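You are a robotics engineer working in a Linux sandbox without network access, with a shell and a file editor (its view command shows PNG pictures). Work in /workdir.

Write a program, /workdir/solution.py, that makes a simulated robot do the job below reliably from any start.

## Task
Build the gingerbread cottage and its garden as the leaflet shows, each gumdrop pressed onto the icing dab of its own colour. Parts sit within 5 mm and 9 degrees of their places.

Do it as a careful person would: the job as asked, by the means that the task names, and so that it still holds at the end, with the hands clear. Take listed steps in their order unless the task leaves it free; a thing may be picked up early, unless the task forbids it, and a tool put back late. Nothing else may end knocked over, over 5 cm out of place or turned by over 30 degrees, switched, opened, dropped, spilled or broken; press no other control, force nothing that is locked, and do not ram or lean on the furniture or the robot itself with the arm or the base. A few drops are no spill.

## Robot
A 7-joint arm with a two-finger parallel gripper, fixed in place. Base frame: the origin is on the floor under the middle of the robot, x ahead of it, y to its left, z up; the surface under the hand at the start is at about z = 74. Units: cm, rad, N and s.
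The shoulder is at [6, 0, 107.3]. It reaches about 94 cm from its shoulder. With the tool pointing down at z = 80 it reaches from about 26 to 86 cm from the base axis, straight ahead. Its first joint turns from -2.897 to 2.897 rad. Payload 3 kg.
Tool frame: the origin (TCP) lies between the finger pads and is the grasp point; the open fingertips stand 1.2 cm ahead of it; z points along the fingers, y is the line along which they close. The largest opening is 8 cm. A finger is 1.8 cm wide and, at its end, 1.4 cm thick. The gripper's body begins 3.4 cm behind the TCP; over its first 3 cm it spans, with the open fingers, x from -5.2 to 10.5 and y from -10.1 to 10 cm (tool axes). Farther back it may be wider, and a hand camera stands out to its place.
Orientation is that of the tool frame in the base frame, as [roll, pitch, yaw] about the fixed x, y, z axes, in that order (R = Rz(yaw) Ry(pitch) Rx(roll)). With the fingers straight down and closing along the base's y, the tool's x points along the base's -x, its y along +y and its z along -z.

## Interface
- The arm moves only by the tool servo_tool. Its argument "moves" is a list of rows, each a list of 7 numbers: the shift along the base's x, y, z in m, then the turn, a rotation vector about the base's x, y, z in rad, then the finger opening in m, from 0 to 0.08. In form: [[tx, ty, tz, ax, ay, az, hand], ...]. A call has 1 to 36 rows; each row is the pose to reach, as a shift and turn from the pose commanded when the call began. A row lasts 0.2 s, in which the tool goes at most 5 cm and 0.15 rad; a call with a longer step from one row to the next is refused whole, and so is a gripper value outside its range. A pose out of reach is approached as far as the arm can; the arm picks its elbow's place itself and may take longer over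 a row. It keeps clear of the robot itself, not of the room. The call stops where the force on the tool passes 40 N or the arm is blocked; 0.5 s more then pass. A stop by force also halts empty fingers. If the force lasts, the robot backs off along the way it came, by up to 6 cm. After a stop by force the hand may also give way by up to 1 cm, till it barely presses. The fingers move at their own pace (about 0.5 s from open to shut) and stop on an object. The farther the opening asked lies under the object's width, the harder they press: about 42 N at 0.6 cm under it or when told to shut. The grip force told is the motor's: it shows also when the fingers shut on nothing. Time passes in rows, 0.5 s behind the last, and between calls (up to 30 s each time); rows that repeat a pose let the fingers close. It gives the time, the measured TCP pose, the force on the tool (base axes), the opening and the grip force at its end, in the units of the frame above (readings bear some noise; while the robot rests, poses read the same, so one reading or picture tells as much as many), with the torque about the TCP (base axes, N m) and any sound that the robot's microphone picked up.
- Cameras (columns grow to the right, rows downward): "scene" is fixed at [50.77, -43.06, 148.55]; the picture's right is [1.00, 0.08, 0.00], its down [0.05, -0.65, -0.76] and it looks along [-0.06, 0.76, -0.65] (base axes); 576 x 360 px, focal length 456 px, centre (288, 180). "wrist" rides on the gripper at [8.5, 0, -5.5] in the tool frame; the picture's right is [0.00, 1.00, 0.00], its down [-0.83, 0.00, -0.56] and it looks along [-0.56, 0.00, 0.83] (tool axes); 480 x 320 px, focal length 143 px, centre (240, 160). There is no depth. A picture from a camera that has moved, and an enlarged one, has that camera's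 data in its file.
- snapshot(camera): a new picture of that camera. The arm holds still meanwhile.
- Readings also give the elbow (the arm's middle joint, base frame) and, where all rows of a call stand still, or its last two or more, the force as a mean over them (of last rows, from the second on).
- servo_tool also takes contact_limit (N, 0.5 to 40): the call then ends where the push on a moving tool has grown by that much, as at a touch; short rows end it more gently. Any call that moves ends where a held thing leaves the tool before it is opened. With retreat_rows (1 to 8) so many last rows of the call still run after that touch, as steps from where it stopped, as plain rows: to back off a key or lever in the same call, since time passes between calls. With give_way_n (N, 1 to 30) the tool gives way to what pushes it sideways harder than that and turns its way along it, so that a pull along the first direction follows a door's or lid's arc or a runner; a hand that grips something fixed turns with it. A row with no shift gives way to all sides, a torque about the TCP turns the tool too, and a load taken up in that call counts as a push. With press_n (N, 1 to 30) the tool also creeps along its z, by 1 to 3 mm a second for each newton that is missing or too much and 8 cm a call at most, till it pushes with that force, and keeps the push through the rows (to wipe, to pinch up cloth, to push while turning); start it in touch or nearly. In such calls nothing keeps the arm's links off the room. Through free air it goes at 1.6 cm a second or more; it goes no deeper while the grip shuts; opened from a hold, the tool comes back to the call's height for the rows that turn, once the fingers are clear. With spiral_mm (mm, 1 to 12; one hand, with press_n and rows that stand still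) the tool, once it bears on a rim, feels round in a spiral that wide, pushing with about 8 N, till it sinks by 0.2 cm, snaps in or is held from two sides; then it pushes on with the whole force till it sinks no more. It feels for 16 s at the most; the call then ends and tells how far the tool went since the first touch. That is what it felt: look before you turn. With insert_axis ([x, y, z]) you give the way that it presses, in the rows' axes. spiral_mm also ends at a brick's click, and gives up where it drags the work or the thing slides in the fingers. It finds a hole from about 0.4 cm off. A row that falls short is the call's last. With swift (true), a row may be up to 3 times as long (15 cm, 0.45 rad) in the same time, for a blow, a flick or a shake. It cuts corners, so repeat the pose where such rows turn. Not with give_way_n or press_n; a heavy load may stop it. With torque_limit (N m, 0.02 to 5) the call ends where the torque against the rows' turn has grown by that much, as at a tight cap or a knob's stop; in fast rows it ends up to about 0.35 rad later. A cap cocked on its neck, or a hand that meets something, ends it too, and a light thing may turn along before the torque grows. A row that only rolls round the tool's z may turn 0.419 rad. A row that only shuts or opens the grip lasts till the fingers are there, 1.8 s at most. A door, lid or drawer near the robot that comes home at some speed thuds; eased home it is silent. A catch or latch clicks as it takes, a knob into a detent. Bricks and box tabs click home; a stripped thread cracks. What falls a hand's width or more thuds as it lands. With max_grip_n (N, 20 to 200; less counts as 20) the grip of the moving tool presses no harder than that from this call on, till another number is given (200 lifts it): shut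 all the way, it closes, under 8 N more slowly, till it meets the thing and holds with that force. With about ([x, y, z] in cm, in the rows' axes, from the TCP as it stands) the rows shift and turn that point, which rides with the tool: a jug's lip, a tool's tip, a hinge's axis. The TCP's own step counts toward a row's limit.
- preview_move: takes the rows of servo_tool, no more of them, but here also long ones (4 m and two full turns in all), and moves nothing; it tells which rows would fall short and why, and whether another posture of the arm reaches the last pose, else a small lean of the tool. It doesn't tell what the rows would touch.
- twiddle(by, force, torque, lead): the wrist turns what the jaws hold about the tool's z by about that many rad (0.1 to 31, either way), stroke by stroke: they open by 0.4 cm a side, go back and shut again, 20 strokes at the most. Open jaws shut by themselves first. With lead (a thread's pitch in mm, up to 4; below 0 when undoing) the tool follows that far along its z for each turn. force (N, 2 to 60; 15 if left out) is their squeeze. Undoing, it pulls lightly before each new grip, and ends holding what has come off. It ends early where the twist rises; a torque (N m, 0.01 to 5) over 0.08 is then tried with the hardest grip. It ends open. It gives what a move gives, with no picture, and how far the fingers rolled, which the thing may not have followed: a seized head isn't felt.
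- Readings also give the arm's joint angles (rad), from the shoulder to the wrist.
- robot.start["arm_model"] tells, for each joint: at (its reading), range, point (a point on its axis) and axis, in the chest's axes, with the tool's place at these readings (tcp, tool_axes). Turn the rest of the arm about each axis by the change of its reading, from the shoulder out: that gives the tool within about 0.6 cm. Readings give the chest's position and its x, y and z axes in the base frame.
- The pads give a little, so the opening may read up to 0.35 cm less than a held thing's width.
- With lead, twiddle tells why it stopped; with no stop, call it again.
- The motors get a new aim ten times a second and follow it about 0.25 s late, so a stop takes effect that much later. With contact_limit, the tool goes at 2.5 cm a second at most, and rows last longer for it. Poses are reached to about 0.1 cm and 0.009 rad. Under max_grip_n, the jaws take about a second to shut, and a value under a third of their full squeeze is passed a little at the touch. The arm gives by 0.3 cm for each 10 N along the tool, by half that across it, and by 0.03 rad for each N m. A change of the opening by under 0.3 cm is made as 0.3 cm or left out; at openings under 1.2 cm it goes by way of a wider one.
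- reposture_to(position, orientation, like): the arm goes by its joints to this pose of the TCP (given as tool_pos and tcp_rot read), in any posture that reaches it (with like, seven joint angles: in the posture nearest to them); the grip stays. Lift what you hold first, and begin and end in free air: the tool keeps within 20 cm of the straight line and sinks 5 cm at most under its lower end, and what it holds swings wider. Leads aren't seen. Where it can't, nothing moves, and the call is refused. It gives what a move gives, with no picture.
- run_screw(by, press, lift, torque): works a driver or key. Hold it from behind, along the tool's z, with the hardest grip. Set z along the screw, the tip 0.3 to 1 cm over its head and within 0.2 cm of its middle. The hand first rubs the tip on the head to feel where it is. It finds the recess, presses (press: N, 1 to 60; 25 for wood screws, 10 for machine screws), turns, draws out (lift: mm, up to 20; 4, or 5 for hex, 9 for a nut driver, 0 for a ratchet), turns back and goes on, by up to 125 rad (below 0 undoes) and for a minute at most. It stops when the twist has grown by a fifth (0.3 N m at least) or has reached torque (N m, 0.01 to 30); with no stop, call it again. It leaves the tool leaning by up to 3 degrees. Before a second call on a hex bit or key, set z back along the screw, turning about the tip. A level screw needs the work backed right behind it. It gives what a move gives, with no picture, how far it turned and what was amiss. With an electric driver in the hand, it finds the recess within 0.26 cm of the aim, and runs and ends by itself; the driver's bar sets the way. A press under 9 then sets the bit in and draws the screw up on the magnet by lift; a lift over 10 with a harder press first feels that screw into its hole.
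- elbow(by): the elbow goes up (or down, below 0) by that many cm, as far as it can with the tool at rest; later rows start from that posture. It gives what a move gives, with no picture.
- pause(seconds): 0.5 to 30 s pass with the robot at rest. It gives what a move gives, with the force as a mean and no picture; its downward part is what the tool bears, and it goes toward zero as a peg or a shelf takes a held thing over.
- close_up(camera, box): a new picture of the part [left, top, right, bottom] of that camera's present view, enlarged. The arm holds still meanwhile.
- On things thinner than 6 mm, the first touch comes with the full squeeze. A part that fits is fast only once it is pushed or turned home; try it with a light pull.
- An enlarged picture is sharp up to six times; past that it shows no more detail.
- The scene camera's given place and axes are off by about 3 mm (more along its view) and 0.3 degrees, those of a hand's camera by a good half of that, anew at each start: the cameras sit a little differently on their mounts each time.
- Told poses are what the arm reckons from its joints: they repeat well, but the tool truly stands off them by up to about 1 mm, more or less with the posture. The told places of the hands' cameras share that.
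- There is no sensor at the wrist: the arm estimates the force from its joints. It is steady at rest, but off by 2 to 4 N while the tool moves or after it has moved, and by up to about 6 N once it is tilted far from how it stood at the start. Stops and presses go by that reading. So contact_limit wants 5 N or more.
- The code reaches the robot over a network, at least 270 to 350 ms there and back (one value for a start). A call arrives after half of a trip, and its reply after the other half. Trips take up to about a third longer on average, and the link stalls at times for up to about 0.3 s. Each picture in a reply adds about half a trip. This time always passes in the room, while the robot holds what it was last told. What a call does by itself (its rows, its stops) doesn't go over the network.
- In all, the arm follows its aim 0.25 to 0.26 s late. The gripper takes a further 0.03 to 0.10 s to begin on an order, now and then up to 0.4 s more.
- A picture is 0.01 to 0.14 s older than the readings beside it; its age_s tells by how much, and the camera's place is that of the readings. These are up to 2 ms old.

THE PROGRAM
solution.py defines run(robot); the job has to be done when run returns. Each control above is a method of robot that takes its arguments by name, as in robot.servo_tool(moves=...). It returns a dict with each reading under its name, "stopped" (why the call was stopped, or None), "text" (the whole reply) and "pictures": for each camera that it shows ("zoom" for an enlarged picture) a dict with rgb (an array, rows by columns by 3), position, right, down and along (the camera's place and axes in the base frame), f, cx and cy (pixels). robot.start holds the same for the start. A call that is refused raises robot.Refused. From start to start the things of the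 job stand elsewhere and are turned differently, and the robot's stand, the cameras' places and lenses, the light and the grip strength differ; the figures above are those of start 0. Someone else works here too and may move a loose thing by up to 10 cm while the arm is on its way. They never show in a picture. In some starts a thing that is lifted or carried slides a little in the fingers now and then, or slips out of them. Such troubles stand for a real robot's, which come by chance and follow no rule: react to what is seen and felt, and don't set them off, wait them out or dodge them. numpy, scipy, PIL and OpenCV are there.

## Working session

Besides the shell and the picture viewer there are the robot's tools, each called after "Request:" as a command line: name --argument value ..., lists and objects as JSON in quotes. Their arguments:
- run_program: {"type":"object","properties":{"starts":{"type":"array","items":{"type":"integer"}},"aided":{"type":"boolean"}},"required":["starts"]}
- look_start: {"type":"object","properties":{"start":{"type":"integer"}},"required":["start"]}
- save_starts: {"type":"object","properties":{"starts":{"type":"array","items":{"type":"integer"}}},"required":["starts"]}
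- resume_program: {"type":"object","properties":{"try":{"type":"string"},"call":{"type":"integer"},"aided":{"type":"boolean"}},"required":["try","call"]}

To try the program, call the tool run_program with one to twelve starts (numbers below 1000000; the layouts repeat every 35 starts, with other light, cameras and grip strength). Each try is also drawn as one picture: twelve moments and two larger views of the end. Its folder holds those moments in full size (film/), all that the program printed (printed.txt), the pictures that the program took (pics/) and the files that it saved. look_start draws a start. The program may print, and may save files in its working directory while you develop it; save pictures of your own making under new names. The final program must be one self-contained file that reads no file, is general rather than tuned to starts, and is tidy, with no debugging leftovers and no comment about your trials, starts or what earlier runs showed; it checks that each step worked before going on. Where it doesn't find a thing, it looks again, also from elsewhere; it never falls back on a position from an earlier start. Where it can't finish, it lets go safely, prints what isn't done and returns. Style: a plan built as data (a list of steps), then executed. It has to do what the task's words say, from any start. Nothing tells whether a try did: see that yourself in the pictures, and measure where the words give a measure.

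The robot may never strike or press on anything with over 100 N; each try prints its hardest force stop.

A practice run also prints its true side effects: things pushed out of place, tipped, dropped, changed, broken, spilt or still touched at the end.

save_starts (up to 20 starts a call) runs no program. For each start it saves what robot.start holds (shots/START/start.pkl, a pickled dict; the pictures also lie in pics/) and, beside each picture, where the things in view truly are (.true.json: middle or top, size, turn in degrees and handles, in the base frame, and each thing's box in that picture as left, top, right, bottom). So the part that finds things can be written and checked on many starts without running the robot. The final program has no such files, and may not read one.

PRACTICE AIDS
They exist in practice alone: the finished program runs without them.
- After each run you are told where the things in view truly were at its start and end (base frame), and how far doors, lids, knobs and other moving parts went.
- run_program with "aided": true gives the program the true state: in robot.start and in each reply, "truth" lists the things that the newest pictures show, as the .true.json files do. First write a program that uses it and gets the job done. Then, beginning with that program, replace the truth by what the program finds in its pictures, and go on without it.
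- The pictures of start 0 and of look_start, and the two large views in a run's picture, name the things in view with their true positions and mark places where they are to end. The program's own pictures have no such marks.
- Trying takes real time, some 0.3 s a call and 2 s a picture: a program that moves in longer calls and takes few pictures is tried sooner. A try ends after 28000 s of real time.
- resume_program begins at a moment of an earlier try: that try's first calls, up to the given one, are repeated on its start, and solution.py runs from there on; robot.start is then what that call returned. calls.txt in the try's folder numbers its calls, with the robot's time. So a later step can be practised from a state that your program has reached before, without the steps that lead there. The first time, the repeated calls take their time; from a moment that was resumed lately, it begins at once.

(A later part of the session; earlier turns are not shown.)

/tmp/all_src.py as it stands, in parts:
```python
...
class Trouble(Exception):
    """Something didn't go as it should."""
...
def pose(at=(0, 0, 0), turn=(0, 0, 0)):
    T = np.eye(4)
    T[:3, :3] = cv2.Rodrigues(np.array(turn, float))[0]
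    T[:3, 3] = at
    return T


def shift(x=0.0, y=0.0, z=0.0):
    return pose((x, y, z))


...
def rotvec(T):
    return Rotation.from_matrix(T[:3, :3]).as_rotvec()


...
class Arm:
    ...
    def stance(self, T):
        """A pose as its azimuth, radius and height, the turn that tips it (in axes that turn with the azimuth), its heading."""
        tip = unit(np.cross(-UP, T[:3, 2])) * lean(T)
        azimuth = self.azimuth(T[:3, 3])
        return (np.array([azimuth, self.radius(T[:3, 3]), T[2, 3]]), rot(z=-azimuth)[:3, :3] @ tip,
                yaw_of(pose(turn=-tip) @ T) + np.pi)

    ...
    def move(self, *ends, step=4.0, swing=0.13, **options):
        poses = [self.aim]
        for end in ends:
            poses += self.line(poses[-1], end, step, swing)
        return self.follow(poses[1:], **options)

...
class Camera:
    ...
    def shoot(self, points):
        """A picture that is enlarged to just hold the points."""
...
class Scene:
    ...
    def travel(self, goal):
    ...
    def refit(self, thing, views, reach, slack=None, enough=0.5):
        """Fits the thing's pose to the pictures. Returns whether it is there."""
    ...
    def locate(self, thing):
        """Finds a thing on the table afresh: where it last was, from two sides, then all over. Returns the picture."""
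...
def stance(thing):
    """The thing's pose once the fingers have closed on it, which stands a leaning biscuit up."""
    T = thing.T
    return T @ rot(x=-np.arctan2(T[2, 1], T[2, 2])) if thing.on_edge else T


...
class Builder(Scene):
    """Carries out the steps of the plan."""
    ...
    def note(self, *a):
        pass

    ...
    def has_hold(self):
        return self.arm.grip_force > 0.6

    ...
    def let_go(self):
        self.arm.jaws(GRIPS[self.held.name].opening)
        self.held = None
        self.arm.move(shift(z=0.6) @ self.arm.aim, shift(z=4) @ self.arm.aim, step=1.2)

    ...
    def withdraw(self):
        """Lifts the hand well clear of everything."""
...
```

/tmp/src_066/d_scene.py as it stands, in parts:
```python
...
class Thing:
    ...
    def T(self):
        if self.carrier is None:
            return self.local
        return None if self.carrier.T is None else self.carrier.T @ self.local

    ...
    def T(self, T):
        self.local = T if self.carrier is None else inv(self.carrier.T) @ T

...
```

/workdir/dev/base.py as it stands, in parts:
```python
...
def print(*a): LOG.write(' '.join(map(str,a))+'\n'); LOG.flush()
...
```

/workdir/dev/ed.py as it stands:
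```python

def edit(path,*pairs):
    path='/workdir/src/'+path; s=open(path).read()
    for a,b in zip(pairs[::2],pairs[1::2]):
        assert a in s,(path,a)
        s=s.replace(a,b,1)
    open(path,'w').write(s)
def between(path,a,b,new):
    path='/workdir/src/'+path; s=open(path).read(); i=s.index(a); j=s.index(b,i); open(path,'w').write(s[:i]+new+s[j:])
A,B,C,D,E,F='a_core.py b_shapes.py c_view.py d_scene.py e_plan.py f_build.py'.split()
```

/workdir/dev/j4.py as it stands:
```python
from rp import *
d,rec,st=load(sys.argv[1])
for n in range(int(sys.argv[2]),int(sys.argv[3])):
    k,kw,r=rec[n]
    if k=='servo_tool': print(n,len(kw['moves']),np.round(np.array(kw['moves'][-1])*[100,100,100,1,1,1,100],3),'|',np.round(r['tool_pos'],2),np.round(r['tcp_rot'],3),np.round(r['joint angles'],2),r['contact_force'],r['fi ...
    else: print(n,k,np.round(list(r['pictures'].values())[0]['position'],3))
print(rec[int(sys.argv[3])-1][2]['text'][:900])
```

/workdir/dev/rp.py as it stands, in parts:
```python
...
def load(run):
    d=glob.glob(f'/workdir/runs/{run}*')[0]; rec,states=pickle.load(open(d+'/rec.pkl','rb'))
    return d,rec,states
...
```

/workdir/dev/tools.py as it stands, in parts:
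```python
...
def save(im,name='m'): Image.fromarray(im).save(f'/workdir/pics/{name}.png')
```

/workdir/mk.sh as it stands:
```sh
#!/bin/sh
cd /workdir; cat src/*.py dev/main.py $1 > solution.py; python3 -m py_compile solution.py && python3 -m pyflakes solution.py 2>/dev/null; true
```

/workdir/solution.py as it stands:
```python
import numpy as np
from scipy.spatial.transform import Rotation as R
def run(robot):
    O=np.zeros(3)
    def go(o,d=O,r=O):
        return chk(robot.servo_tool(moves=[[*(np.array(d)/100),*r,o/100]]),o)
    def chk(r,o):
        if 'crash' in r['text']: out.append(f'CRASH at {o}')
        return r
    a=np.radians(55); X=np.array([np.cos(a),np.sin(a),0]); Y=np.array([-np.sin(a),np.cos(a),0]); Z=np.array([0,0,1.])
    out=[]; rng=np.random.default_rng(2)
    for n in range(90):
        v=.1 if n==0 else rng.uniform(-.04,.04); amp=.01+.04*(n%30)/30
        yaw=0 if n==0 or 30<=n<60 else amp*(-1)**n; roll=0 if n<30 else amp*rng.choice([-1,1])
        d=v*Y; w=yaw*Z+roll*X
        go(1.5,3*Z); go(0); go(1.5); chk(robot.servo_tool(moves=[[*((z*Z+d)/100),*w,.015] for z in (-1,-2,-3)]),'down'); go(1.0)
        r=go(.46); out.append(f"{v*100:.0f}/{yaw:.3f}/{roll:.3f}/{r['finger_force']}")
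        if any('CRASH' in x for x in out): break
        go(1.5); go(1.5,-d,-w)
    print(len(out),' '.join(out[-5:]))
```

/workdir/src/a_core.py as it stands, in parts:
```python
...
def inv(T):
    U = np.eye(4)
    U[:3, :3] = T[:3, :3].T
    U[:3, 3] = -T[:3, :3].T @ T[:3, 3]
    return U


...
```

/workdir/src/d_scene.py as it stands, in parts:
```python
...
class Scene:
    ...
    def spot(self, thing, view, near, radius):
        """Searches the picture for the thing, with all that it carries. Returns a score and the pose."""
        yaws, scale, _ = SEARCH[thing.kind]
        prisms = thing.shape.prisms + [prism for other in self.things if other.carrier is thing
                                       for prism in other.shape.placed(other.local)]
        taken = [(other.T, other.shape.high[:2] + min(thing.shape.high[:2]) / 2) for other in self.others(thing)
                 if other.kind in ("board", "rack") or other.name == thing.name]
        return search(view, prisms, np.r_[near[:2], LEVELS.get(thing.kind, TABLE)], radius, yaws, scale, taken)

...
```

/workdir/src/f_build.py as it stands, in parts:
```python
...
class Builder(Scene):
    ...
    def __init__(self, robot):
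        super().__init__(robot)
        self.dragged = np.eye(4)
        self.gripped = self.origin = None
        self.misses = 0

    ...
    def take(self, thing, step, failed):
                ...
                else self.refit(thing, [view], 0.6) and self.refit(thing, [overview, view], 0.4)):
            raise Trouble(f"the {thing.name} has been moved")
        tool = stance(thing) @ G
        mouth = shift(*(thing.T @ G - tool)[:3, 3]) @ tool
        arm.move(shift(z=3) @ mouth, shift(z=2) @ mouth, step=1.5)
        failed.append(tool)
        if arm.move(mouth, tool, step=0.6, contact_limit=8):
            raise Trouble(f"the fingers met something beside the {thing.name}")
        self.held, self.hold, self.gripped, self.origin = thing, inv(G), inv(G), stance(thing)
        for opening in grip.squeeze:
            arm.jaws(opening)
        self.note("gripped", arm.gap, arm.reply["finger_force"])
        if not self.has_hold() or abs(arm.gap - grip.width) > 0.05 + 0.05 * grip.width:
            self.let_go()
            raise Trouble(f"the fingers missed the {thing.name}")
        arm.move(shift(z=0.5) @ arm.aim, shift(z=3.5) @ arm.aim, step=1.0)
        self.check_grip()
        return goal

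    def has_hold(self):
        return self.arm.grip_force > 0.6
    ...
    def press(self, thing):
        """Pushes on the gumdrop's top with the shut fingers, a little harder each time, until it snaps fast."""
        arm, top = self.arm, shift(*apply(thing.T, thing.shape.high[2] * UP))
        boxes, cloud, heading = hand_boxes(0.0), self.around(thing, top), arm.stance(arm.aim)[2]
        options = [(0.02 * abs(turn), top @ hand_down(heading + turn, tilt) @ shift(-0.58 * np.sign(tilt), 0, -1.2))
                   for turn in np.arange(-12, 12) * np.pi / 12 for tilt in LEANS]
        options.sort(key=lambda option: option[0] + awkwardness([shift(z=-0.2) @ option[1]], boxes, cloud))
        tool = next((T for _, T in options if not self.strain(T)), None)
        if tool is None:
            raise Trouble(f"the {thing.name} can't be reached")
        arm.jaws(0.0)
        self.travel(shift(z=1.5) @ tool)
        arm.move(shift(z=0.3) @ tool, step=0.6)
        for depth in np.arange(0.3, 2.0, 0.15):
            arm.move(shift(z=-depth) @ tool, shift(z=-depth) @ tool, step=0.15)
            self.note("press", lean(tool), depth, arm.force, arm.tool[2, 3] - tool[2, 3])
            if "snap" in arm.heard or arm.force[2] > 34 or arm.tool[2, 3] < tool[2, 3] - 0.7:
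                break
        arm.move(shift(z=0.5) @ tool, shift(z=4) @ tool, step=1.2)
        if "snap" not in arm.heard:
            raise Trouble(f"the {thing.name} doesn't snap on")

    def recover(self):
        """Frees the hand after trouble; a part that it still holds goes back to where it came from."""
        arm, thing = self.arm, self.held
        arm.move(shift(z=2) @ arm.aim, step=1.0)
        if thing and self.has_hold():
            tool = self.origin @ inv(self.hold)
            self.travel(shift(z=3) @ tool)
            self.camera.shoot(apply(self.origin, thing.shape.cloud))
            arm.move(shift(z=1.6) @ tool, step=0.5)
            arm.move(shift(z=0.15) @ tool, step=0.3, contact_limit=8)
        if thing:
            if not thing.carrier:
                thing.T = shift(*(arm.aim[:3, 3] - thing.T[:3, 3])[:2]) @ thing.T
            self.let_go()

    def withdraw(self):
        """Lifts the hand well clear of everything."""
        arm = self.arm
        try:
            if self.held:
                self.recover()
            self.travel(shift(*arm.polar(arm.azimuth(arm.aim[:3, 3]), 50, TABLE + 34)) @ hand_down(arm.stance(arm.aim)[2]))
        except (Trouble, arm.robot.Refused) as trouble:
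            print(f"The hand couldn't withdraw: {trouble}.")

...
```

```bash
cd /workdir; for r in 006_start20 008_start20 012_start20 021_start1; do echo == $r; ls runs/$r | tr '\n' ' '; echo; cat runs/$r/log.txt 2>/dev/null | head -c 1300; done
```

```text
== 006_start20
calls.txt film film.png log.pkl log.txt pics printed.txt solution.py 
move 7 err [ 0.03 -0.01 -0.01] [ 0.0009  0.0018 -0.0013] None [0.5, 0.8, 0.6] 2.18 0.1 t 2.2 1.56
3.90 times; it has an f, cx and cy of its own 0.55
move 3 err [-0.01  0.    0.04] [ 0.0015 -0.0004 -0.0013] None [0.0, -0.1, 0.1] 2.18 0.1 t 4.3 1.12
move 1 err [-0.04 -0.03  0.02] [ 0.0015 -0.0004 -0.0013] None [0.3, -0.6, -0.5] 2.18 0.1 t 5.4 0.69
move 1 err [ 0.03  0.04 -0.05] [-0.0084 -0.0017 -0.0014] None [0.0, -1.0, 0.0] 2.18 0.0 t 7.5 1.42
move 1 err [-0.01  0.06  0.07] [0.0052 0.0016 0.0067] None [1.7, -0.4, 2.7] 0.58 22.1 t 9.4 2.32
move 1 err [-0.02 -0.05  0.02] [-0.0037  0.     -0.0013] None [0.1, -0.3, -0.3] 0.61 23.5 t 11.2 3.59
move 4 err [ 0.05  0.04 -0.05] [-0.0035  0.001  -0.0013] None [0.2, 0.8, -0.4] 0.61 23.9 t 13.7 7.06
move 4 err [ 0.   -0.04 -0.06] [ 0.0046  0.0028 -0.0023] None [-0.7, 0.8, -1.0] 0.61 23.7 t 15.9 3.27
move 7 err [-0.01  0.01  0.04] [-0.0006 -0.002   0.0036] None [1.2, 0.3, -0.2] 0.61 23.7 t 19.0 6.13
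move 23 err [ 0.02  0.04 -0.01] [ 0.0027  0.0046 -0.0015] None [0.8, 1.2, -0.4] 0.61 24.5 t 24.4 13.15
move 23 err [-0.04  0.01 -0.07] [ 0.0016  0.003  -0.0076] None [0.8, -0.8, -0.5] 0.61 24.4 t 30.5 13.06
move 11 err [ 0.05 -0.09  0.15] [ 0.0044 -0.0013  0.0017] None [0.9, -0.1, 0.0] 0.61 23.6 t 34.4 8.01
move 3 err [-0.03  0.08 -0.06] [-0.0059 -== 008_start20
calls.txt film film.png log.txt pics printed.txt solution.py 
gingerbread fence [0.55, 0.55, 0.55, 0.5, 0.5, 0.45, 0.4]
move 13 err [ 0.02 -0.04 -0.03] [0.0032 0.0034 0.0034] None [0.7, 0.8, -0.1] 1.58 0.1 t 3.3 2.27
move 3 err [0.02 0.07 0.07] [-0.0069 -0.0059 -0.0036] None [0.5, -0.7, 0.6] 1.58 0.1 t 4.8 0.86
move 1 err [-0.05  0.03 -0.11] [ 0.0009  0.0061 -0.0036] None [0.3, 0.4, 0.3] 1.58 0.1 t 6.5 0.98
G 0.55
move 1 err [ 0.   -0.05  0.09] [ 0.0022 -0.0048  0.0034] None [0.5, 0.1, 0.7] 0.59 1.8 t 8.2 1.95
move 1 err [ 0.01  0.02 -0.02] [0.0013 0.0022 0.0034] None [1.0, -0.4, -0.8] 0.59 1.4 t 9.3 1.82
move 1 err [-0.01  0.01  0.01] [ 0.0012  0.0032 -0.0046] None [-0.7, 0.9, 0.1] 0.59 1.8 t 10.4 1.71
move 1 err [-0.01 -0.01  0.03] [-0.0031 -0.0044  0.0004] None [0.4, 0.2, 0.9] 1.6 0.0 t 11.5 1.22
G 0.55
move 1 err [-0.02 -0.02 -0.09] [-0.0031 -0.0044  0.0004] None [0.1, 0.3, 0.1] 0.59 0.2 t 13.1 1.63
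move 1 err [0.02 0.01 0.03] [ 0.0031  0.0044 -0.0016] None [1.0, 0.0, -0.9] 0.85 20.7 t 14.6 2.43
   EXTRA ['heard: crash']
move 1 err [ 0.04  0.05 -0.02] [0.0051 0.0047 0.0004] None [-0.1, 0.4, 1.0] 0.85 20.5 t 15.7 0.91
move 1 err [ 0.02 -0.05  0.06] [-0.003  -0.0054 -0.0016] None [-0.6, -0.5, 0.7] 1.55 0.0 t 17.3 1.11
move 4 err [-0.01 -0.01  0.01] [-0.0056 -0.0007  0.0004] None [0.1, -0.5, -0.3] 1.55 0.2 t 19.0 0.85
forked tree half [0.5== 012_start20
calls.txt film film.png log.txt pics printed.txt solution.py 
from 0.8 pure  0.79/0/1.3>0.38/0/1.3>0.38  0.76/0/1.1>0.47/0/1.6>0.47  0.74/0/1.5>0.47/0/1.6>0.47  0.70/0/1.5>0.38/0/1.3>0.38 
from 0.8 shift 0.76/0/1.6>0.49/0/1.6>0.49  0.77/0/1.1>0.36/0/1.6>0.36  0.72/0/1.1>0.43/0/1.6>0.43  0.86/0/1.1>0.50/0/1.6>0.50 
from 0.9 pure  0.83/0/1.6>0.50/0/1.5>0.50  0.83/0/1.6>0.47/0/1.6>0.47  0.92/0/1.2>0.43/0/1.5>0.43  0.86/0/1.2>0.52/0/1.5>0.52 
from 0.9 shift 0.85/0/1.1>0.36/0/1.6>0.36  0.92/0/1.6>0.49/0/1.6>0.49  0.97/0/1.6>0.49/0/1.6>0.49  0.95/0/1.7>0.38/0/1.7>0.38 
from 1.2 pure  1.19/0/1.2>0.34/0/1.5>0.34  1.15/0/1.5>0.50/0/1.1>0.50  1.21/0/1.3>0.40/0/1.3>0.40  1.21/0/1.1>0.40/0/1.3>0.40 
from 1.2 shift 1.21/0/1.6>0.40/0/1.6>0.40  1.21/0/1.7>0.40/0/1.1>0.40  1.21/0/1.7>0.40/0/1.5>0.40  1.21/0/1.1>0.40/0/1.6>0.40 
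from 1.6 pure  1.60/0/1.2>0.40/0/1.4>0.40  1.60/0/1.4>0.40/0/1.3>0.40  1.60/0/1.3>0.41/0/1.5>0.41  1.60/0/1.3>0.41/0/1.3>0.41 
from 1.6 shift 1.60/0/1.1>0.43/0/1.1>0.43  1.64/0/1.1>0.45/0/1.5>0.45  1.55/0/1.6>0.50/0/1.2>0.50  1.60/0/1.1>0.40/0/1.6>0.40 
from 2 pure  2.00/0/1.4>0.40/0/1.3>0.40  2.00/0/1.2>0.41/0/1.5>0.41  2.02/0/1.5>0.41/0/1.3>0.41  2.02/0/1.2>0.43/0/1.1>0.43 
from 2 shift 2.03/0/1.1>0.49/0/1.6>0.49  1.98/0/1.6>0.36/0/1.6>0.36  1.96/0/1.5>0.50/0/1.1>0.50  2.02/0/1.6>0.43/0/1.6>0.43 
from 3 pure  3.02/0/1.4>0.47/0/1.3== 021_start1
D.pkl calls.txt film film.png log.txt pics printed.txt solution.py 
move 3 err [ 0.06 -0.03 -0.02] [-0.0012  0.001   0.    ] None [0.5, -0.2, 0.4] 8.0 0.0 t 1.3 0.96
move 8 err [-0.01  0.01  0.06] [0.0012 0.001  0.0035] None [0.6, 0.6, -0.5] 1.49 0.1 t 3.8 1.79
move 3 err [-0.05  0.05  0.01] [ 0.0001 -0.0026  0.0005] None [0.9, 0.7, 1.0] 1.49 0.1 t 5.3 1.03
move 1 err [-0.01 -0.05 -0.03] [ 0.0001 -0.0026 -0.0024] None [2.2, 1.5, 0.6] 1.49 0.1 t 9.5 1.27
move 1 err [-0.02  0.04 -0.08] [ 0.0016  0.0052 -0.0015] None [1.0, -0.7, 0.5] 1.49 0.2 t 12.8 1.41
move 1 err [-0.04 -0.07 -0.  ] [ 0.0001 -0.0026 -0.0003] None [0.6, 0.6, 0.0] 1.49 0.1 t 16.5 0.92
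move 1 err [ 0.07 -0.03 -0.06] [-0.0001  0.0026  0.0035] None [0.8, -0.2, -0.4] 1.49 0.1 t 20.1 1.39
move 1 err [-0.02  0.07  0.03] [-0.005  -0.0043  0.0009] None [1.1, 0.1, 0.8] 1.49 0.1 t 23.7 1.11
move 1 err [-0.05 -0.09  0.01] [ 0.0012  0.001  -0.0085] None [1.6, 0.1, 0.3] 1.49 0.1 t 27.6 1.1
move 1 err [0.01 0.02 0.07] [0.0012 0.001  0.0032] None [1.4, 0.1, 0.1] 1.49 0.0 t 31.1 0.75
move 1 err [ 0.04 -0.01 -0.02] [0.0012 0.001  0.0005] None [0.7, -0.9, 0.3] 1.49 0.0 t 34.7 1.6
move 1 err [0.06 0.01 0.02] [ 0.0012  0.001  -0.0017] None [1.3, -0.5, 0.3] 1.49 0.0 t 38.5 0.8
move 1 err [-0.05 -0.02 -0.03] [ 0.0012  0.001  -0.0055] None [1.5, -0.4, -0.7] 1.49 0.0 t 42.3 0.75
move 1 err [-0.   -0.01  0.
```

```bash
cd /workdir; ls runs/070_start135/film runs/070_start135/pics | tr '\n' ' '; python3 - <<'EOF'
from PIL import Image
im=Image.open('/workdir/runs/070_start135/film.png'); print(im.size)
w,h=im.size
im.crop((0,int(h*.58),w,h)).save('/workdir/pics/m.png')
EOF
```

```text
runs/070_start135/film: 00_70s.png 01_70s.png 02_70s.png 03_76s.png 04_76s.png 05_76s.png 06_76s.png 07_76s.png 08_76s.png 09_81s.png 10_81s.png 11_81s.png (1280, 1000)ls: cannot access 'runs/070_start135/pics': No such file or directory
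```

View /workdir/pics/m.png

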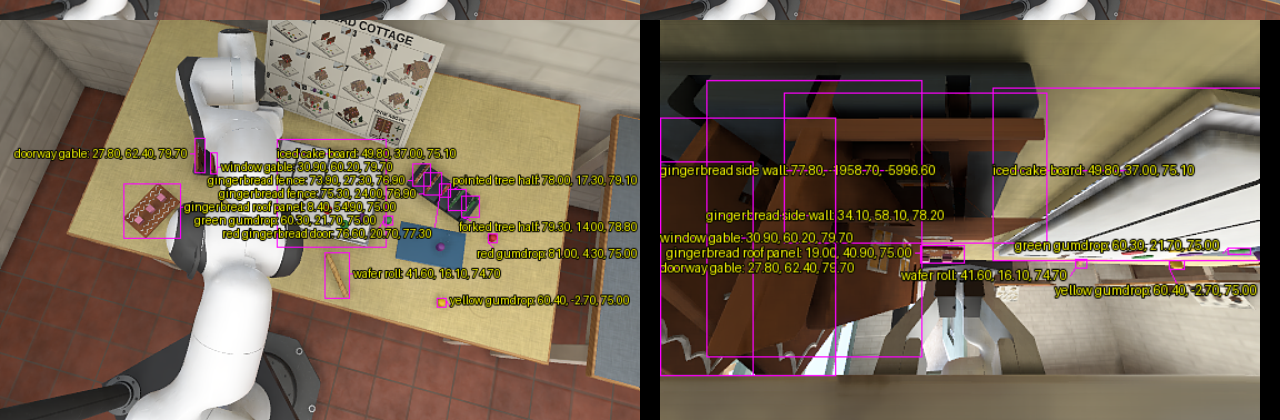

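```bash
cd /workdir/dev; awk '$1>=220 && $1<=283' ../runs/068_start129/log.txt | cut -c1-150 | grep -v "spot"; python3 v1.py 068_start129 255-282
```

```text
220 refit board 0.967 [0.088 -0.012 -0.011] [-0.0 -0.0 0.001]
220 examine 0.99 [0.058 0.073 -0.004] [-0.0 0.0 -0.001]
220 inspect 0.094 0.001
220 === STEP forked tree clock 455.6
222 refit small rack 0.935 [-0.054 0.115 0.0] [0.0 0.0 -0.019]
222 choose forked tree 0.657 [-0.0 0.0 7.5] -0.0 -1.0
226 refit forked tree 0.896 [-0.029 0.142 -0.001] [0.01 0.0 0.012]
230 gripped 0.59 8.4
234 refit board 0.969 [-0.097 -0.032 -0.002] [0.0 0.0 0.003]
234 site [-0.021 0.001 -0.0 -0.0] 1.0
234 sight True 0.0 0.902 [0.002 -0.002 0.007] [-0.003 -0.002 -0.002 -0.054]
237 gauge None 0.046 [-1.2 -0.9 3.4]
240 site [0.01 0.028 -0.001 0.0] 0.646
240 sight True 0.0 0.893 [0.005 0.002 0.004] [-0.006 0.002 -0.007 -0.032]
244 site [0.0 0.0 0.0 0.0] 0.0
244 sight True 0.0 0.908 [0.001 0.005 0.005] [-0.007 -0.001 -0.007 -0.046]
244 entry [-0.023 0.01 0.078] 0.107
245 stage None -0.048 0.2 [-0.072 0.105 0.055]
248 untwist 3.0 [0.698 0.894 0.642 1.244 -0.518 1.178 -2.745] [1.118 0.738 0.003 1.18 0.008 1.238 -2.983]
251 refit board 1.0 [-0.028 0.042 0.015] [0.0 -0.0 -0.0]
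251 examine 0.748 [-0.041 -0.074 -0.098] [0.0 -0.001 -0.006]
251 inspect 0.132 0.007
251 === STEP pointed tree clock 517.8
253 refit small rack 0.958 [0.039 -0.023 0.001] [-0.0 0.0 -0.019]
253 choose pointed tree 0.0 [0.0 -0.0 8.5] -0.0 1.0
257 refit pointed tree 0.937 [-0.057 0.031 -0.0] [-0.007 0.0 0.005]
261 gripped 0.59 8.5
264 refit board 0.928 [0.122 -0.078 -0.007] [0.0 0.0 0.001]
264 site [0.037 0.104 -0.002 -0.0] 0.667
264 sight True 0.0 0.953 [-0.013 -0.001 0.037] [-0.004 -0.001 -0.003 -0.0]
267 site [-0.026 0.052 -0.005 -0.0] 0.75
267 sight True 0.0 0.827 [0.001 0.001 0.009] [-0.004 0.0 -0.003 0.0]
267 entry [-0.043 -0.071 -0.079] 0.127
268 STOP stopped in row 18: the force on the tool changed by as much as was asked; the commanded pose now lie [0.0, -1.8, 3.0]
268 stage STOP 2.945 0.0 [-0.183 0.026 -2.945]
269 trouble the pointed tree doesn't go into its place
274 STOP stopped in row 3: the force on the tool changed by as much as was asked; the commanded pose now lies [-0.7, -1.8, 4.4]
278 refit small rack 0.859 [-0.046 0.09 0.004] [-0.0 -0.0 0.015]
280 refit small rack 0.895 [-0.045 -0.082 -0.006] [0.0 0.0 0.001]
282 refit small rack 0.868 [0.025 0.021 0.003] [-0.0 -0.0 0.0]
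282 trouble the pointed tree isn't where it should be
```

View /workdir/pics/m.png

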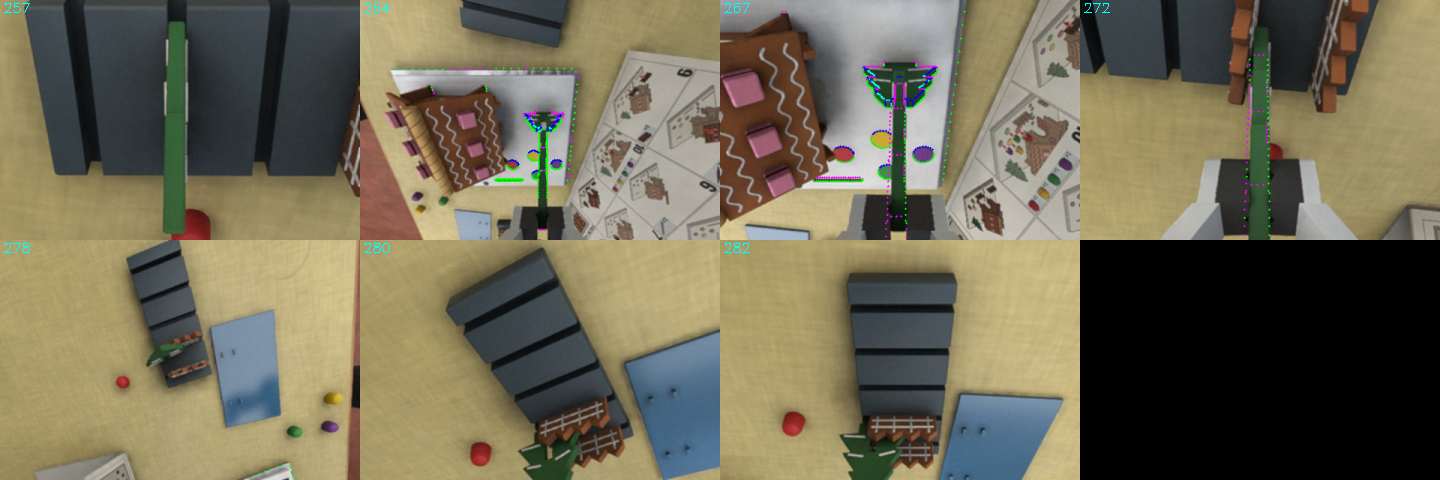

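```bash
cd /workdir/dev; python3 j4.py 068_start129 264 270 | cut -c1-260 | head -8; python3 - <<'EOF'
from rp import *
d,rec,st=load('068_start129')
print(rec[268][2]['text'][:420])
for m in (251,264,267,268,269):
    for t in rec[m][2].get('truth',[]):
        if 'tree' in t['name'] or 'board' in t['name']: print(m,t['name'][:7],t['centre'],t['yaw'],t.get('tilt'),end=' | ')
    print()
EOF
grep -h "stage" ../runs/0[456]*/log.txt | grep STOP | cut -c1-100
```

```text
264 close_up [ 31.54  72.37 102.87]
265 3 [ 0.017  0.191 -4.391 -0.008  0.008  0.002  0.46 ] | [38.66 67.68 92.84] [-3.136  0.004  2.531] [ 1.58  0.95 -0.74  1.2   0.62  1.22  1.46] [1.3, -0.3, 2.8] 0.59 8.9
266 2 [ 0.    0.   -0.6   0.    0.    0.    0.46] | [38.66 67.66 92.19] [-3.136  0.004  2.531] [ 1.58  0.95 -0.73  1.21  0.62  1.2   1.46] [0.5, -1.1, 3.0] 0.59 8.7
267 close_up [31.58 72.67 97.74]
268 24 [-0.05  -0.05  -7.521  0.002  0.003  0.002  0.46 ] | [38.67 67.64 87.64] [-3.128  0.     2.539] [ 1.56  1.   -0.69  1.22  0.63  1.14  1.44] [0.0, -1.8, 3.0] 0.59 8.7
269 8 [0.    0.    4.575 0.    0.    0.    0.46 ] | [38.59 67.6  92.18] [-3.13   0.     2.539] [ 1.57  0.94 -0.7   1.21  0.6   1.21  1.46] [0.0, -0.7, 1.4] 0.59 8.5
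clock: 552.0
tool_pos: [38.59, 67.6, 92.18]
clock: 549.6
tool_pos: [38.67, 67.64, 87.64]
tcp_rot: [-3.128, 0.0, 2.539]
contact_force: [0.0, -1.8, 3.0]
ft_torque: [0.15, 0.17, 0.15]
finger_gap: 0.59
finger_force: 8.7
joint angles: [1.56, 1.005, -0.688, 1.216, 0.632, 1.143, 1.445]
elbow: [11.59, 30.0, 118.8]
joints allow a turn about the tool's z of: [0.698, -5.585]
chest position: [-0.01, -0.01, 107.31]
chest axes: [[1.0, 0.0, 0.0], [0.0, 1.0, 0.0], [0.0, 0.0, 
251 iced ca [38.0, 57.0, 75.1] 55.0 0 | 251 forked  [38.6, 67.6, 79.0] -125.0 0 | 251 pointed [69.5, 34.3, 79.1] 55.0 0 | 
264 iced ca [38.0, 57.0, 75.1] 55.0 0 | 264 forked  [38.6, 67.6, 79.0] -125.0 0 | 264 pointed [38.5, 67.6, 93.2] -35.0 0 | 
267 iced ca [38.0, 57.0, 75.1] 55.0 0 | 267 forked  [38.6, 67.6, 79.0] -125.0 0 | 267 pointed [38.5, 67.7, 88.1] -35.0 0 | 
268 iced ca [38.0, 57.0, 75.1] 55.0 0 | 268 forked  [38.9, 67.4, 79.0] -125.0 5 | 268 pointed [38.7, 67.6, 83.6] -34.0 4 | 
269 iced ca [38.0, 57.0, 75.1] 55.0 0 | 269 forked  [38.9, 67.4, 79.0] -125.0 5 | 269 pointed [38.6, 67.5, 88.2] -34.0 4 | 
38 stage STOP 0.432 -0.7 [0.346 -0.025 -0.433]
38 stage STOP 0.548 0.3 [0.175 -0.111 -0.539]
190 stage STOP 0.388 -0.7 [0.292 -0.037 -0.349]
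240 stage STOP 0.749 -0.7 [0.985 -0.06 -0.608]
261 stage STOP 0.794 -1.9 [1.027 -0.051 -0.647]
291 stage STOP 0.308 -0.9 [0.196 -0.016 -0.281]
55 stage STOP 0.512 0.4 [0.315 0.08 -0.5]
189 stage STOP 0.501 -1.7 [-0.93 0.044 -0.814]
38 stage STOP 0.588 0.8 [0.106 -0.074 -0.564]
139 stage STOP 0.497 0.0 [-0.102 -0.091 -0.518]
174 stage STOP 0.654 -0.3 [-0.505 0.089 -0.654]
245 stage STOP 0.55 -0.4 [0.549 -0.022 -0.406]
78 stage STOP 0.535 -0.4 [0.48 -0.079 -0.536]
129 stage STOP 0.556 1.2 [0.036 0.116 -0.519]
324 stage STOP 0.062 1.3 [-0.131 -0.042 -0.066]
351 stage STOP 0.192 2.6 [-0.039 0.089 -0.11]
432 stage STOP 0.152 1.3 [-0.066 0.062 -0.113]
91 stage STOP 2.785 1.8 [0.525 -0.003 -2.682]
117 stage STOP 2.872 0.2 [0.513 -0.02 -2.821]
232 stage STOP 0.309 1.2 [-0.275 -0.048 -0.273]
297 stage STOP 0.237 -2.5 [-0.173 -0.028 -0.237]
361 stage STOP 0.266 -2.1 [-0.489 -0.035 -0.267]
268 stage STOP 0.574 -2.3 [-0.303 -0.064 -0.575]
135 stage STOP 0.409 1.6 [-0.709 -0.076 -0.598]
166 stage STOP 0.634 1.2 [-0.753 0.014 -0.859]
285 stage STOP 0.527 -0.6 [-0.519 0.147 -0.527]
90 stage STOP 1.21 -0.3 [0.105 -0.052 -1.21]
149 stage STOP -0.328 -0.3 [-1.242 -0.057 0.173]
268 stage STOP 2.945 0.0 [-0.183 0.026 -2.945]
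234 stage STOP 0.291 0.5 [0.406 0.094 -0.407]
```

```bash
cd /workdir/dev; awk '$1>=362 && $1<=414' ../runs/068_start131/log.txt | grep -E "press|inspect|exam|STOP|SOUND|stage|choose" | cut -c1-130; for d in ../runs/068* ../runs/050* ../runs/045*; do echo -n "${d: -3}: "; awk '/press/{d=$4; f=$7} /SOUND.*snap/{printf "%s/%s ", d, f}' $d/log.txt | tr -d ']'; echo; done | grep /
```

```text
363 stage None 0.023 0.4 [0.008 -0.207 -0.012]
367 examine 1.0 [0.137 0.157 -0.012] [0.005 -0.026 -0.004]
367 inspect 0.189 0.027
371 press 0.0 0.3 [-1.2 0.2 8.1] 0.065
372 press 0.0 0.45 [-2.2 -0.3 10.3] -0.035
373 press 0.0 0.6 [-2.2 -0.7 14.1] -0.035
374 press 0.0 0.75 [-3.0 -1.1 16.5] -0.035
375 press 0.0 0.9 [-4.2 -2.1 20.6] -0.035
376 press 0.0 1.05 [-4.9 -2.5 23.0] -0.065
377 press 0.0 1.2 [-4.4 -2.4 26.4] -0.065
378 press 0.0 1.35 [-4.7 -2.6 28.4] -0.065
379 press 0.0 1.5 [-4.3 -2.3 31.9] -0.065
380 press 0.0 1.65 [-4.9 -2.6 33.9] -0.045
381 STOP stopped in row 2: the force on the tool passed its limit at 46 N (the readings are from after the st [-1.0, -1.1, 8.0]
381 press 0.0 1.8 [-1.0 -1.1 8.0] -0.025
382 STOP stopped in row 15: the force on the tool passed its limit at 40 N (the readings are from after the s [-1.5, 0.7, 7.2]
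382 press 0.0 1.95 [-1.5 0.7 7.2] -0.055
388 examine 1.0 [0.28 0.268 -0.028] [0.008 0.007 -0.008]
388 choose yellow gumdrop 0.04 [0.045 -0.0 1.717] -0.149 0.989
401 stage None 0.02 -1.1 [-0.075 -0.128 -0.009]
405 examine 1.0 [-0.059 0.046 -0.011] [-0.001 -0.003 -0.008]
405 inspect 0.078 0.009
409 press 0.0 0.3 [-0.8 0.6 6.5] 0.076
410 press 0.0 0.45 [-1.6 -0.1 10.4] 0.066
411 press 0.0 0.6 [-2.0 -0.1 12.2] 0.056
412 press 0.0 0.75 [-2.3 -0.1 13.9] 0.026
413 SOUND heard: snap
413 press 0.0 0.9 [-7.0 -3.1 18.2] -0.034
128: 0.45/11.0 0.6/11.2 0.45/11.6 0.45/9.5 
130: 0.6/13.9 0.6/14.2 0.45/10.2 0.75/13.2 
131: 0.6/16.2 0.75/13.9 0.6/12.5 0.6/12.1 
137: 0.45/12.6 
138: 0.45/15.7 0.6/14.6 0.45/16.0 0.45/11.1 
139: 0.3/13.3 0.3/11.1 0.45/14.1 0.45/12.1 
134: 0.3/11.1 0.45/13.5 0.45/13.6 0.45/15.1 
136: 0.45/11.2 0.6/13.7 0.45/13.2 0.6/15.6 
160: 0.45/16.4 0.45/11.5 0.45/10.2 0.6/13.4 
167: 0.45/11.6 0.45/12.8 0.45/12.4 0.45/13.2 
125: 0.45/11.7 0.45/11.9 0.6/13.5 0.6/14.5 
126: 0.6/14.2 0.6/12.9 0.45/10.9 0.6/12.5 
154: 0.6/16.3 0.75/15.0 0.6/11.9 0.6/13.0 
156: / 0.3/9.2 0.3/11.4 0.3/11.2 
```

```bash
cd /workdir/dev; cat > /tmp/e.py <<'EOF'
import sys; sys.path.insert(0,'/workdir/dev')
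from ed import *
edit(F,'self.gripped = self.origin = None','self.gripped = None',
'self.held, self.hold, self.gripped, self.origin = thing, inv(G), inv(G), stance(thing)','self.held, self.hold, self.gripped = thing, inv(G), inv(G)',
'''            raise Trouble(f"the fingers missed the {thing.name}")
''','''            raise Trouble(f"the fingers missed the {thing.name}")
        if thing.on_edge:
            off = inv(stance(thing)) @ self.camera.shoot(thing.cloud).tool @ inv(G)
            self.note("off", off[:3, 3], rotvec(off))
            self.hold = self.gripped = inv(pose(off[:3, 3] * [1, 0, 1], rotvec(off) * [0, 1, 0]) @ G)
''',
'''            arm.move(shift(z=-depth) @ tool, shift(z=-depth) @ tool, step=0.15)
''','''            stop = arm.move(shift(z=-depth) @ tool, shift(z=-depth) @ tool, step=0.15)
''','if "snap" in arm.heard or arm.force[2] > 34 or','if stop or "snap" in arm.heard or arm.force[2] > 28 or')
between(F,'    def recover(','    def withdraw(','''    def put_back(self):
        """Brings the held part down to where it came from; its rack may have been moved meanwhile."""
        arm, thing = self.arm, self.held
        if thing.carrier:
            self.locate(thing.carrier)
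        self.travel(shift(z=3) @ stance(thing) @ inv(self.hold))
        view = self.camera.shoot(thing.carrier.cloud if thing.carrier else thing.cloud)
        if thing.carrier:
            self.refit(thing.carrier, [view], 0.4, [0.1, 0.1, 0.02, 0.001, 0.001, 0.003])
        tool = stance(thing) @ inv(self.hold)
        arm.move(shift(z=1.6) @ tool, step=0.5)
        arm.move(shift(z=0.15) @ tool, step=0.3, contact_limit=8)

    def recover(self):
        """Frees the hand after trouble."""
        arm, thing = self.arm, self.held
        arm.move(shift(z=2) @ arm.aim, step=1.0)
        if thing and self.has_hold():
            self.put_back()
        if thing:
            if not thing.carrier:
                thing.T = shift(*(arm.aim[:3, 3] - thing.T[:3, 3])[:2]) @ thing.T
            self.let_go()

''')
edit(D,'''for other in self.things if other.carrier is thing
''','''for other in self.things if other.carrier is thing and other is not self.held
''')
EOF
python3 /tmp/e.py; grep -n "origin" ../src/*.py; python3 mkres.py 068_start129 251 2
```

```text
../src/b_shapes.py:92:    """An upright biscuit, given by the right half of its outline, with its foot's middle at the origin."""
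../src/b_shapes.py:128:    """The cake board, with the middle of its iced top at the origin."""
['250 517.8 s servo_tool', '251 518.1 s close_up', '252 522.0 s servo_tool', '253 522.3 s close_up']
```

```bash
cd /workdir/dev; cat > x_miss2.py <<'EOF'

_seat=Builder.seat; _first=[1]
def _seat2(self,goal,way):
    if _first.pop() if _first else 0:
        way=way._replace(descent=[T@shift(-.3) for T in way.descent],entry=way.entry@shift(-.3))
    return _seat(self,goal,way)
Builder.seat=_seat2
EOF
python3 mkres.py 068_start129 251 2; cat x_miss2.py >> ../solution.py
```

```text
['250 517.8 s servo_tool', '251 518.1 s close_up', '252 522.0 s servo_tool', '253 522.3 s close_up']
```

Request:
resume_program --try "068_start129" --call 251 --aided true

```text
start 129: the program ran to its end; ended at 751 s after 119 calls; force stops 0; side effects: gb tree1 broken; picture: runs/075_start129/film.png
truly, at the start (base frame, cm): iced cake board middle [38.0, 57.0, 75.1], turned 55.0 degrees; gingerbread side wall middle [23.3, 74.1, 78.2], turned 45.0 degrees; doorway gable middle [17.9, 79.4, 79.7], turned 45.0 degrees; gingerbread roof panel middle [10.0, 61.2, 75.0], turned 126.0 degrees; gingerbread fence middle [60.7, 40.5, 76.9], turned 55.0 degrees; gingerbread side wall middle [26.0, 71.4, 78.2], turned 45.0 degrees; window gable middle [20.6, 76.8, 79.7], turned 45.0 degrees; gingerbread roof panel middle [6.8, 83.7, 75.0], turned 108.0 degrees; gingerbread fence middle [63.7, 38.4, 76.9], turned 55.0 degrees; forked tree half middle [72.5, 32.2, 78.8], turned 55.0 degrees; pointed tree half middle [69.6, 34.3, 79.1], turned 55.0 degrees; red gingerbread door middle [66.6, 36.4, 77.3], turned 55.0 degrees; wafer roll middle [58.4, 45.8, 74.7], turned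 -47.0 degrees; red gumdrop middle [73.7, 41.5, 75.0], turned -132.0 degrees; yellow gumdrop middle [41.4, 25.1, 75.0], turned -97.0 degrees; green gumdrop middle [42.9, 33.1, 75.0], turned 60.0 degrees
truly, at the end (base frame, cm): iced cake board middle [38.0, 57.0, 75.1], turned 55.0 degrees; gingerbread side wall middle [34.9, 58.7, 78.4], turned 145.0 degrees; doorway gable middle [36.5, 52.5, 80.9], turned -125.0 degrees; gingerbread roof panel middle [34.9, 58.6, 83.9], turned -125.0 degrees; gingerbread fence middle [60.6, 40.6, 76.9], turned 55.0 degrees; gingerbread side wall middle [30.2, 51.8, 78.4], turned 145.0 degrees; window gable middle [28.7, 58.0, 80.9], turned 55.0 degrees; gingerbread roof panel middle [30.3, 51.9, 83.9], turned -125.0 degrees; gingerbread fence middle [63.5, 38.6, 76.9], turned 55.0 degrees; forked tree half middle [38.4, 67.8, 79.0], turned -125.0 degrees; pointed tree half middle [-282.8, -2291.1, -5995.7], turned 57.0 degrees; red gingerbread door middle [37.3, 50.1, 77.5], turned 145.0 degrees; wafer roll middle [32.5, 55.3, 86.6], turned -125.0 degrees; red gumdrop middle [73.7, 41.5, 75.0], turned -132.0 degrees; yellow gumdrop middle [41.4, 25.1, 75.0], turned -97.0 degrees; green gumdrop middle [42.9, 33.1, 75.0], turned 60.0 degrees
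Stopped something broke
```

```bash
cd /workdir/dev; grep -v -E "spot|choose" ../runs/075_start129/log.txt | cut -c1-125 | head -62; python3 - <<'EOF'
from rp import *
d,rec,st=load('075_start129'); last=None
for m in range(len(rec)):
    s=' | '.join(f"{t['name'][:3]} {t['centre']} {t['yaw']} {t.get('tilt')}" for t in rec[m][2].get('truth',[]) if 'tree' in t['name'])
    if s!=last and rec[m][0]=='close_up': print(m,s); last=s
EOF
```

```text
0 === STEP pointed tree clock 517.8
2 refit small rack 0.952 [0.042 -0.048 0.001] [-0.0 0.0 -0.019]
6 refit pointed tree 0.972 [-0.083 0.015 0.0] [-0.006 0.0 0.006]
10 gripped 0.59 8.5
11 off [-0.032 -0.054 0.03] [-0.005 -0.002 0.001]
14 refit board 0.97 [0.195 -0.09 -0.004] [0.0 0.0 0.003]
14 site [-0.038 0.124 -0.003 -0.0] 0.683
14 sight True 0.0 0.934 [0.0 -0.001 0.042] [-0.004 -0.001 -0.003 0.0]
17 site [-0.039 0.013 -0.003 -0.0] 0.755
17 sight True 0.0 0.871 [0.033 -0.001 0.062] [-0.006 0.0 -0.004 0.001]
17 entry [0.028 -0.034 -0.082] 0.106
18 STOP stopped in row 18: the force on the tool changed by as much as was asked; the commanded pose now lie [0.1, -0.9, 2.3]
18 stage STOP 2.98 -0.5 [-0.137 0.037 -2.98]
19 trouble the pointed tree doesn't go into its place
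22 refit small rack 0.937 [-0.051 0.107 0.003] [-0.0 0.0 -0.019]
24 refit small rack 0.892 [-0.074 0.012 -0.004] [0.0 -0.0 -0.001]
26 STOP stopped in row 5: the force on the tool changed by as much as was asked; the commanded pose now lies [1.1, 0.3, 3.2]
30 refit small rack 0.952 [0.132 -0.123 0.0] [-0.0 0.0 0.017]
32 refit small rack 0.931 [-0.009 -0.013 0.001] [0.0 -0.0 0.0]
32 examine 0.79 [0.275 -0.042 0.097] [0.047 -0.001 0.01]
36 refit pointed tree 0.877 [-0.06 0.045 -0.002] [0.006 -0.0 -0.011]
40 gripped 0.59 8.4
41 off [-0.025 0.002 -0.022] [0.002 0.001 0.001]
44 refit board 0.969 [0.066 -0.098 -0.002] [0.0 -0.0 0.002]
44 site [0.004 -0.008 0.0 0.0] 0.338
44 sight True 0.0 0.894 [0.011 0.001 0.018] [-0.003 0.001 -0.003 0.0]
47 site [-0.049 -0.02 0.0 0.0] 0.125
47 slid True 0.2 0.915 [-0.009 -0.005 -0.0] [-0.006 0.0 -0.006 -0.0]
47 entry [0.023 -0.038 -0.159] 0.171
48 STOP stopped in row 18: the force on the tool changed by as much as was asked; the commanded pose now lie [0.3, -1.7, 1.6]
48 stage STOP 3.026 -0.4 [-0.18 -0.016 -3.025]
49 trouble the pointed tree doesn't go into its place
52 refit small rack 0.949 [0.098 -0.042 0.002] [-0.0 0.0 0.019]
54 refit small rack 0.918 [-0.063 0.0 -0.005] [0.0 -0.0 -0.002]
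56 STOP stopped in row 5: the force on the tool changed by as much as was asked; the commanded pose now lies [-2.1, 0.0, 2.8]
60 refit small rack 0.94 [-0.035 0.064 0.001] [-0.0 0.0 0.018]
62 refit small rack 0.933 [0.004 -0.031 -0.001] [0.0 0.0 0.0]
62 examine 0.888 [0.167 -0.033 -0.091] [-0.054 -0.001 0.014]
66 refit pointed tree 0.945 [-0.084 -0.013 -0.0] [-0.005 0.0 0.007]
70 gripped 0.59 8.6
71 off [-0.005 0.06 -0.054] [0.0 0.004 -0.005]
74 refit board 0.962 [0.012 -0.023 -0.003] [0.0 0.0 -0.002]
74 site [-0.054 -0.005 0.0 -0.0] 0.241
74 sight True 0.0 0.905 [-0.02 0.005 0.003] [-0.003 -0.0 -0.002 -0.0]
77 site [-0.018 -0.046 0.001 0.0] 0.346
77 sight True 0.0 0.917 [0.033 -0.0 0.067] [-0.007 0.0 -0.005 0.001]
77 entry [0.028 -0.104 -0.082] 0.14
78 STOP stopped in row 18: the force on the tool changed by as much as was asked; the commanded pose now lie [0.0, 0.4, 2.9]
78 stage STOP 3.034 -1.9 [-0.207 -0.004 -3.033]
79 trouble the pointed tree doesn't go into its place
82 refit small rack 0.912 [0.09 -0.073 0.002] [-0.0 0.0 0.018]
84 refit small rack 0.925 [-0.062 0.042 -0.005] [0.0 -0.0 -0.0]
86 STOP stopped in row 4: the force on the tool changed by as much as was asked; the commanded pose now lies [0.6, 0.1, 2.8]
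90 refit small rack 0.923 [0.137 -0.081 0.002] [-0.0 0.0 0.019]
92 refit small rack 0.941 [-0.038 -0.023 -0.002] [0.0 0.0 0.0]
92 examine 0.927 [0.28 -0.042 0.008] [0.007 0.004 0.006]
96 refit pointed tree 0.945 [-0.066 -0.012 -0.0] [-0.003 0.0 0.009]
100 gripped 0.59 9.1
101 off [-0.062 0.04 -0.02] [0.001 0.001 0.001]
104 refit board 0.985 [0.005 -0.038 -0.002] [0.0 -0.0 -0.003]
104 site [-0.009 0.04 -0.0 -0.0] 0.309
104 sight True 0.0 0.905 [-0.022 0.002 0.002] [-0.005 -0.0 -0.002 -0.0]
2 for [38.6, 67.6, 79.0] -125.0 0 | poi [69.5, 34.3, 79.1] 55.0 0
11 for [38.6, 67.6, 79.0] -125.0 0 | poi [69.5, 34.4, 79.1] 55.0 0
14 for [38.6, 67.6, 79.0] -125.0 0 | poi [38.5, 67.5, 93.1] -35.0 1
17 for [38.6, 67.6, 79.0] -125.0 0 | poi [38.5, 67.7, 88.1] -35.0 0
22 for [38.4, 67.7, 79.0] -125.0 4 | poi [68.9, 32.2, 93.5] -59.0 20
24 for [38.4, 67.7, 79.0] -125.0 4 | poi [69.5, 34.2, 79.2] 55.0 4
30 for [38.4, 67.7, 79.0] -125.0 4 | poi [69.2, 34.3, 79.1] 55.0 3
41 for [38.4, 67.7, 79.0] -125.0 4 | poi [69.4, 34.2, 79.1] 55.0 0
44 for [38.4, 67.7, 79.0] -125.0 4 | poi [38.5, 67.6, 93.0] -35.0 0
47 for [38.4, 67.7, 79.0] -125.0 4 | poi [38.6, 67.6, 88.0] -35.0 0
52 for [38.4, 67.8, 79.0] -125.0 5 | poi [69.0, 32.0, 93.3] -59.0 19
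54 for [38.4, 67.8, 79.0] -125.0 5 | poi [69.4, 34.2, 79.1] 55.0 1
60 for [38.4, 67.8, 79.0] -125.0 5 | poi [69.4, 34.1, 79.1] 56.0 0
74 for [38.4, 67.8, 79.0] -125.0 5 | poi [38.4, 67.6, 93.1] -34.0 0
77 for [38.4, 67.8, 79.0] -125.0 5 | poi [38.6, 67.6, 88.1] -35.0 0
82 for [38.4, 67.7, 79.0] -125.0 5 | poi [69.0, 32.0, 93.6] -58.0 20
84 for [38.4, 67.7, 79.0] -125.0 5 | poi [69.3, 34.1, 79.1] 56.0 1
90 for [38.4, 67.7, 79.0] -125.0 5 | poi [69.2, 34.0, 79.1] 57.0 0
101 for [38.4, 67.7, 79.0] -125.0 5 | poi [69.1, 34.0, 79.1] 57.0 0
104 for [38.4, 67.7, 79.0] -125.0 5 | poi [38.6, 67.7, 93.1] -35.0 0
107 for [38.4, 67.7, 79.0] -125.0 5 | poi [38.8, 67.6, 88.0] -35.0 0
112 for [38.4, 67.8, 79.0] -125.0 5 | poi [69.0, 32.0, 93.5] -59.0 18
114 for [38.4, 67.8, 79.0] -125.0 5 | poi [69.2, 34.1, 79.1] 57.0 0
```

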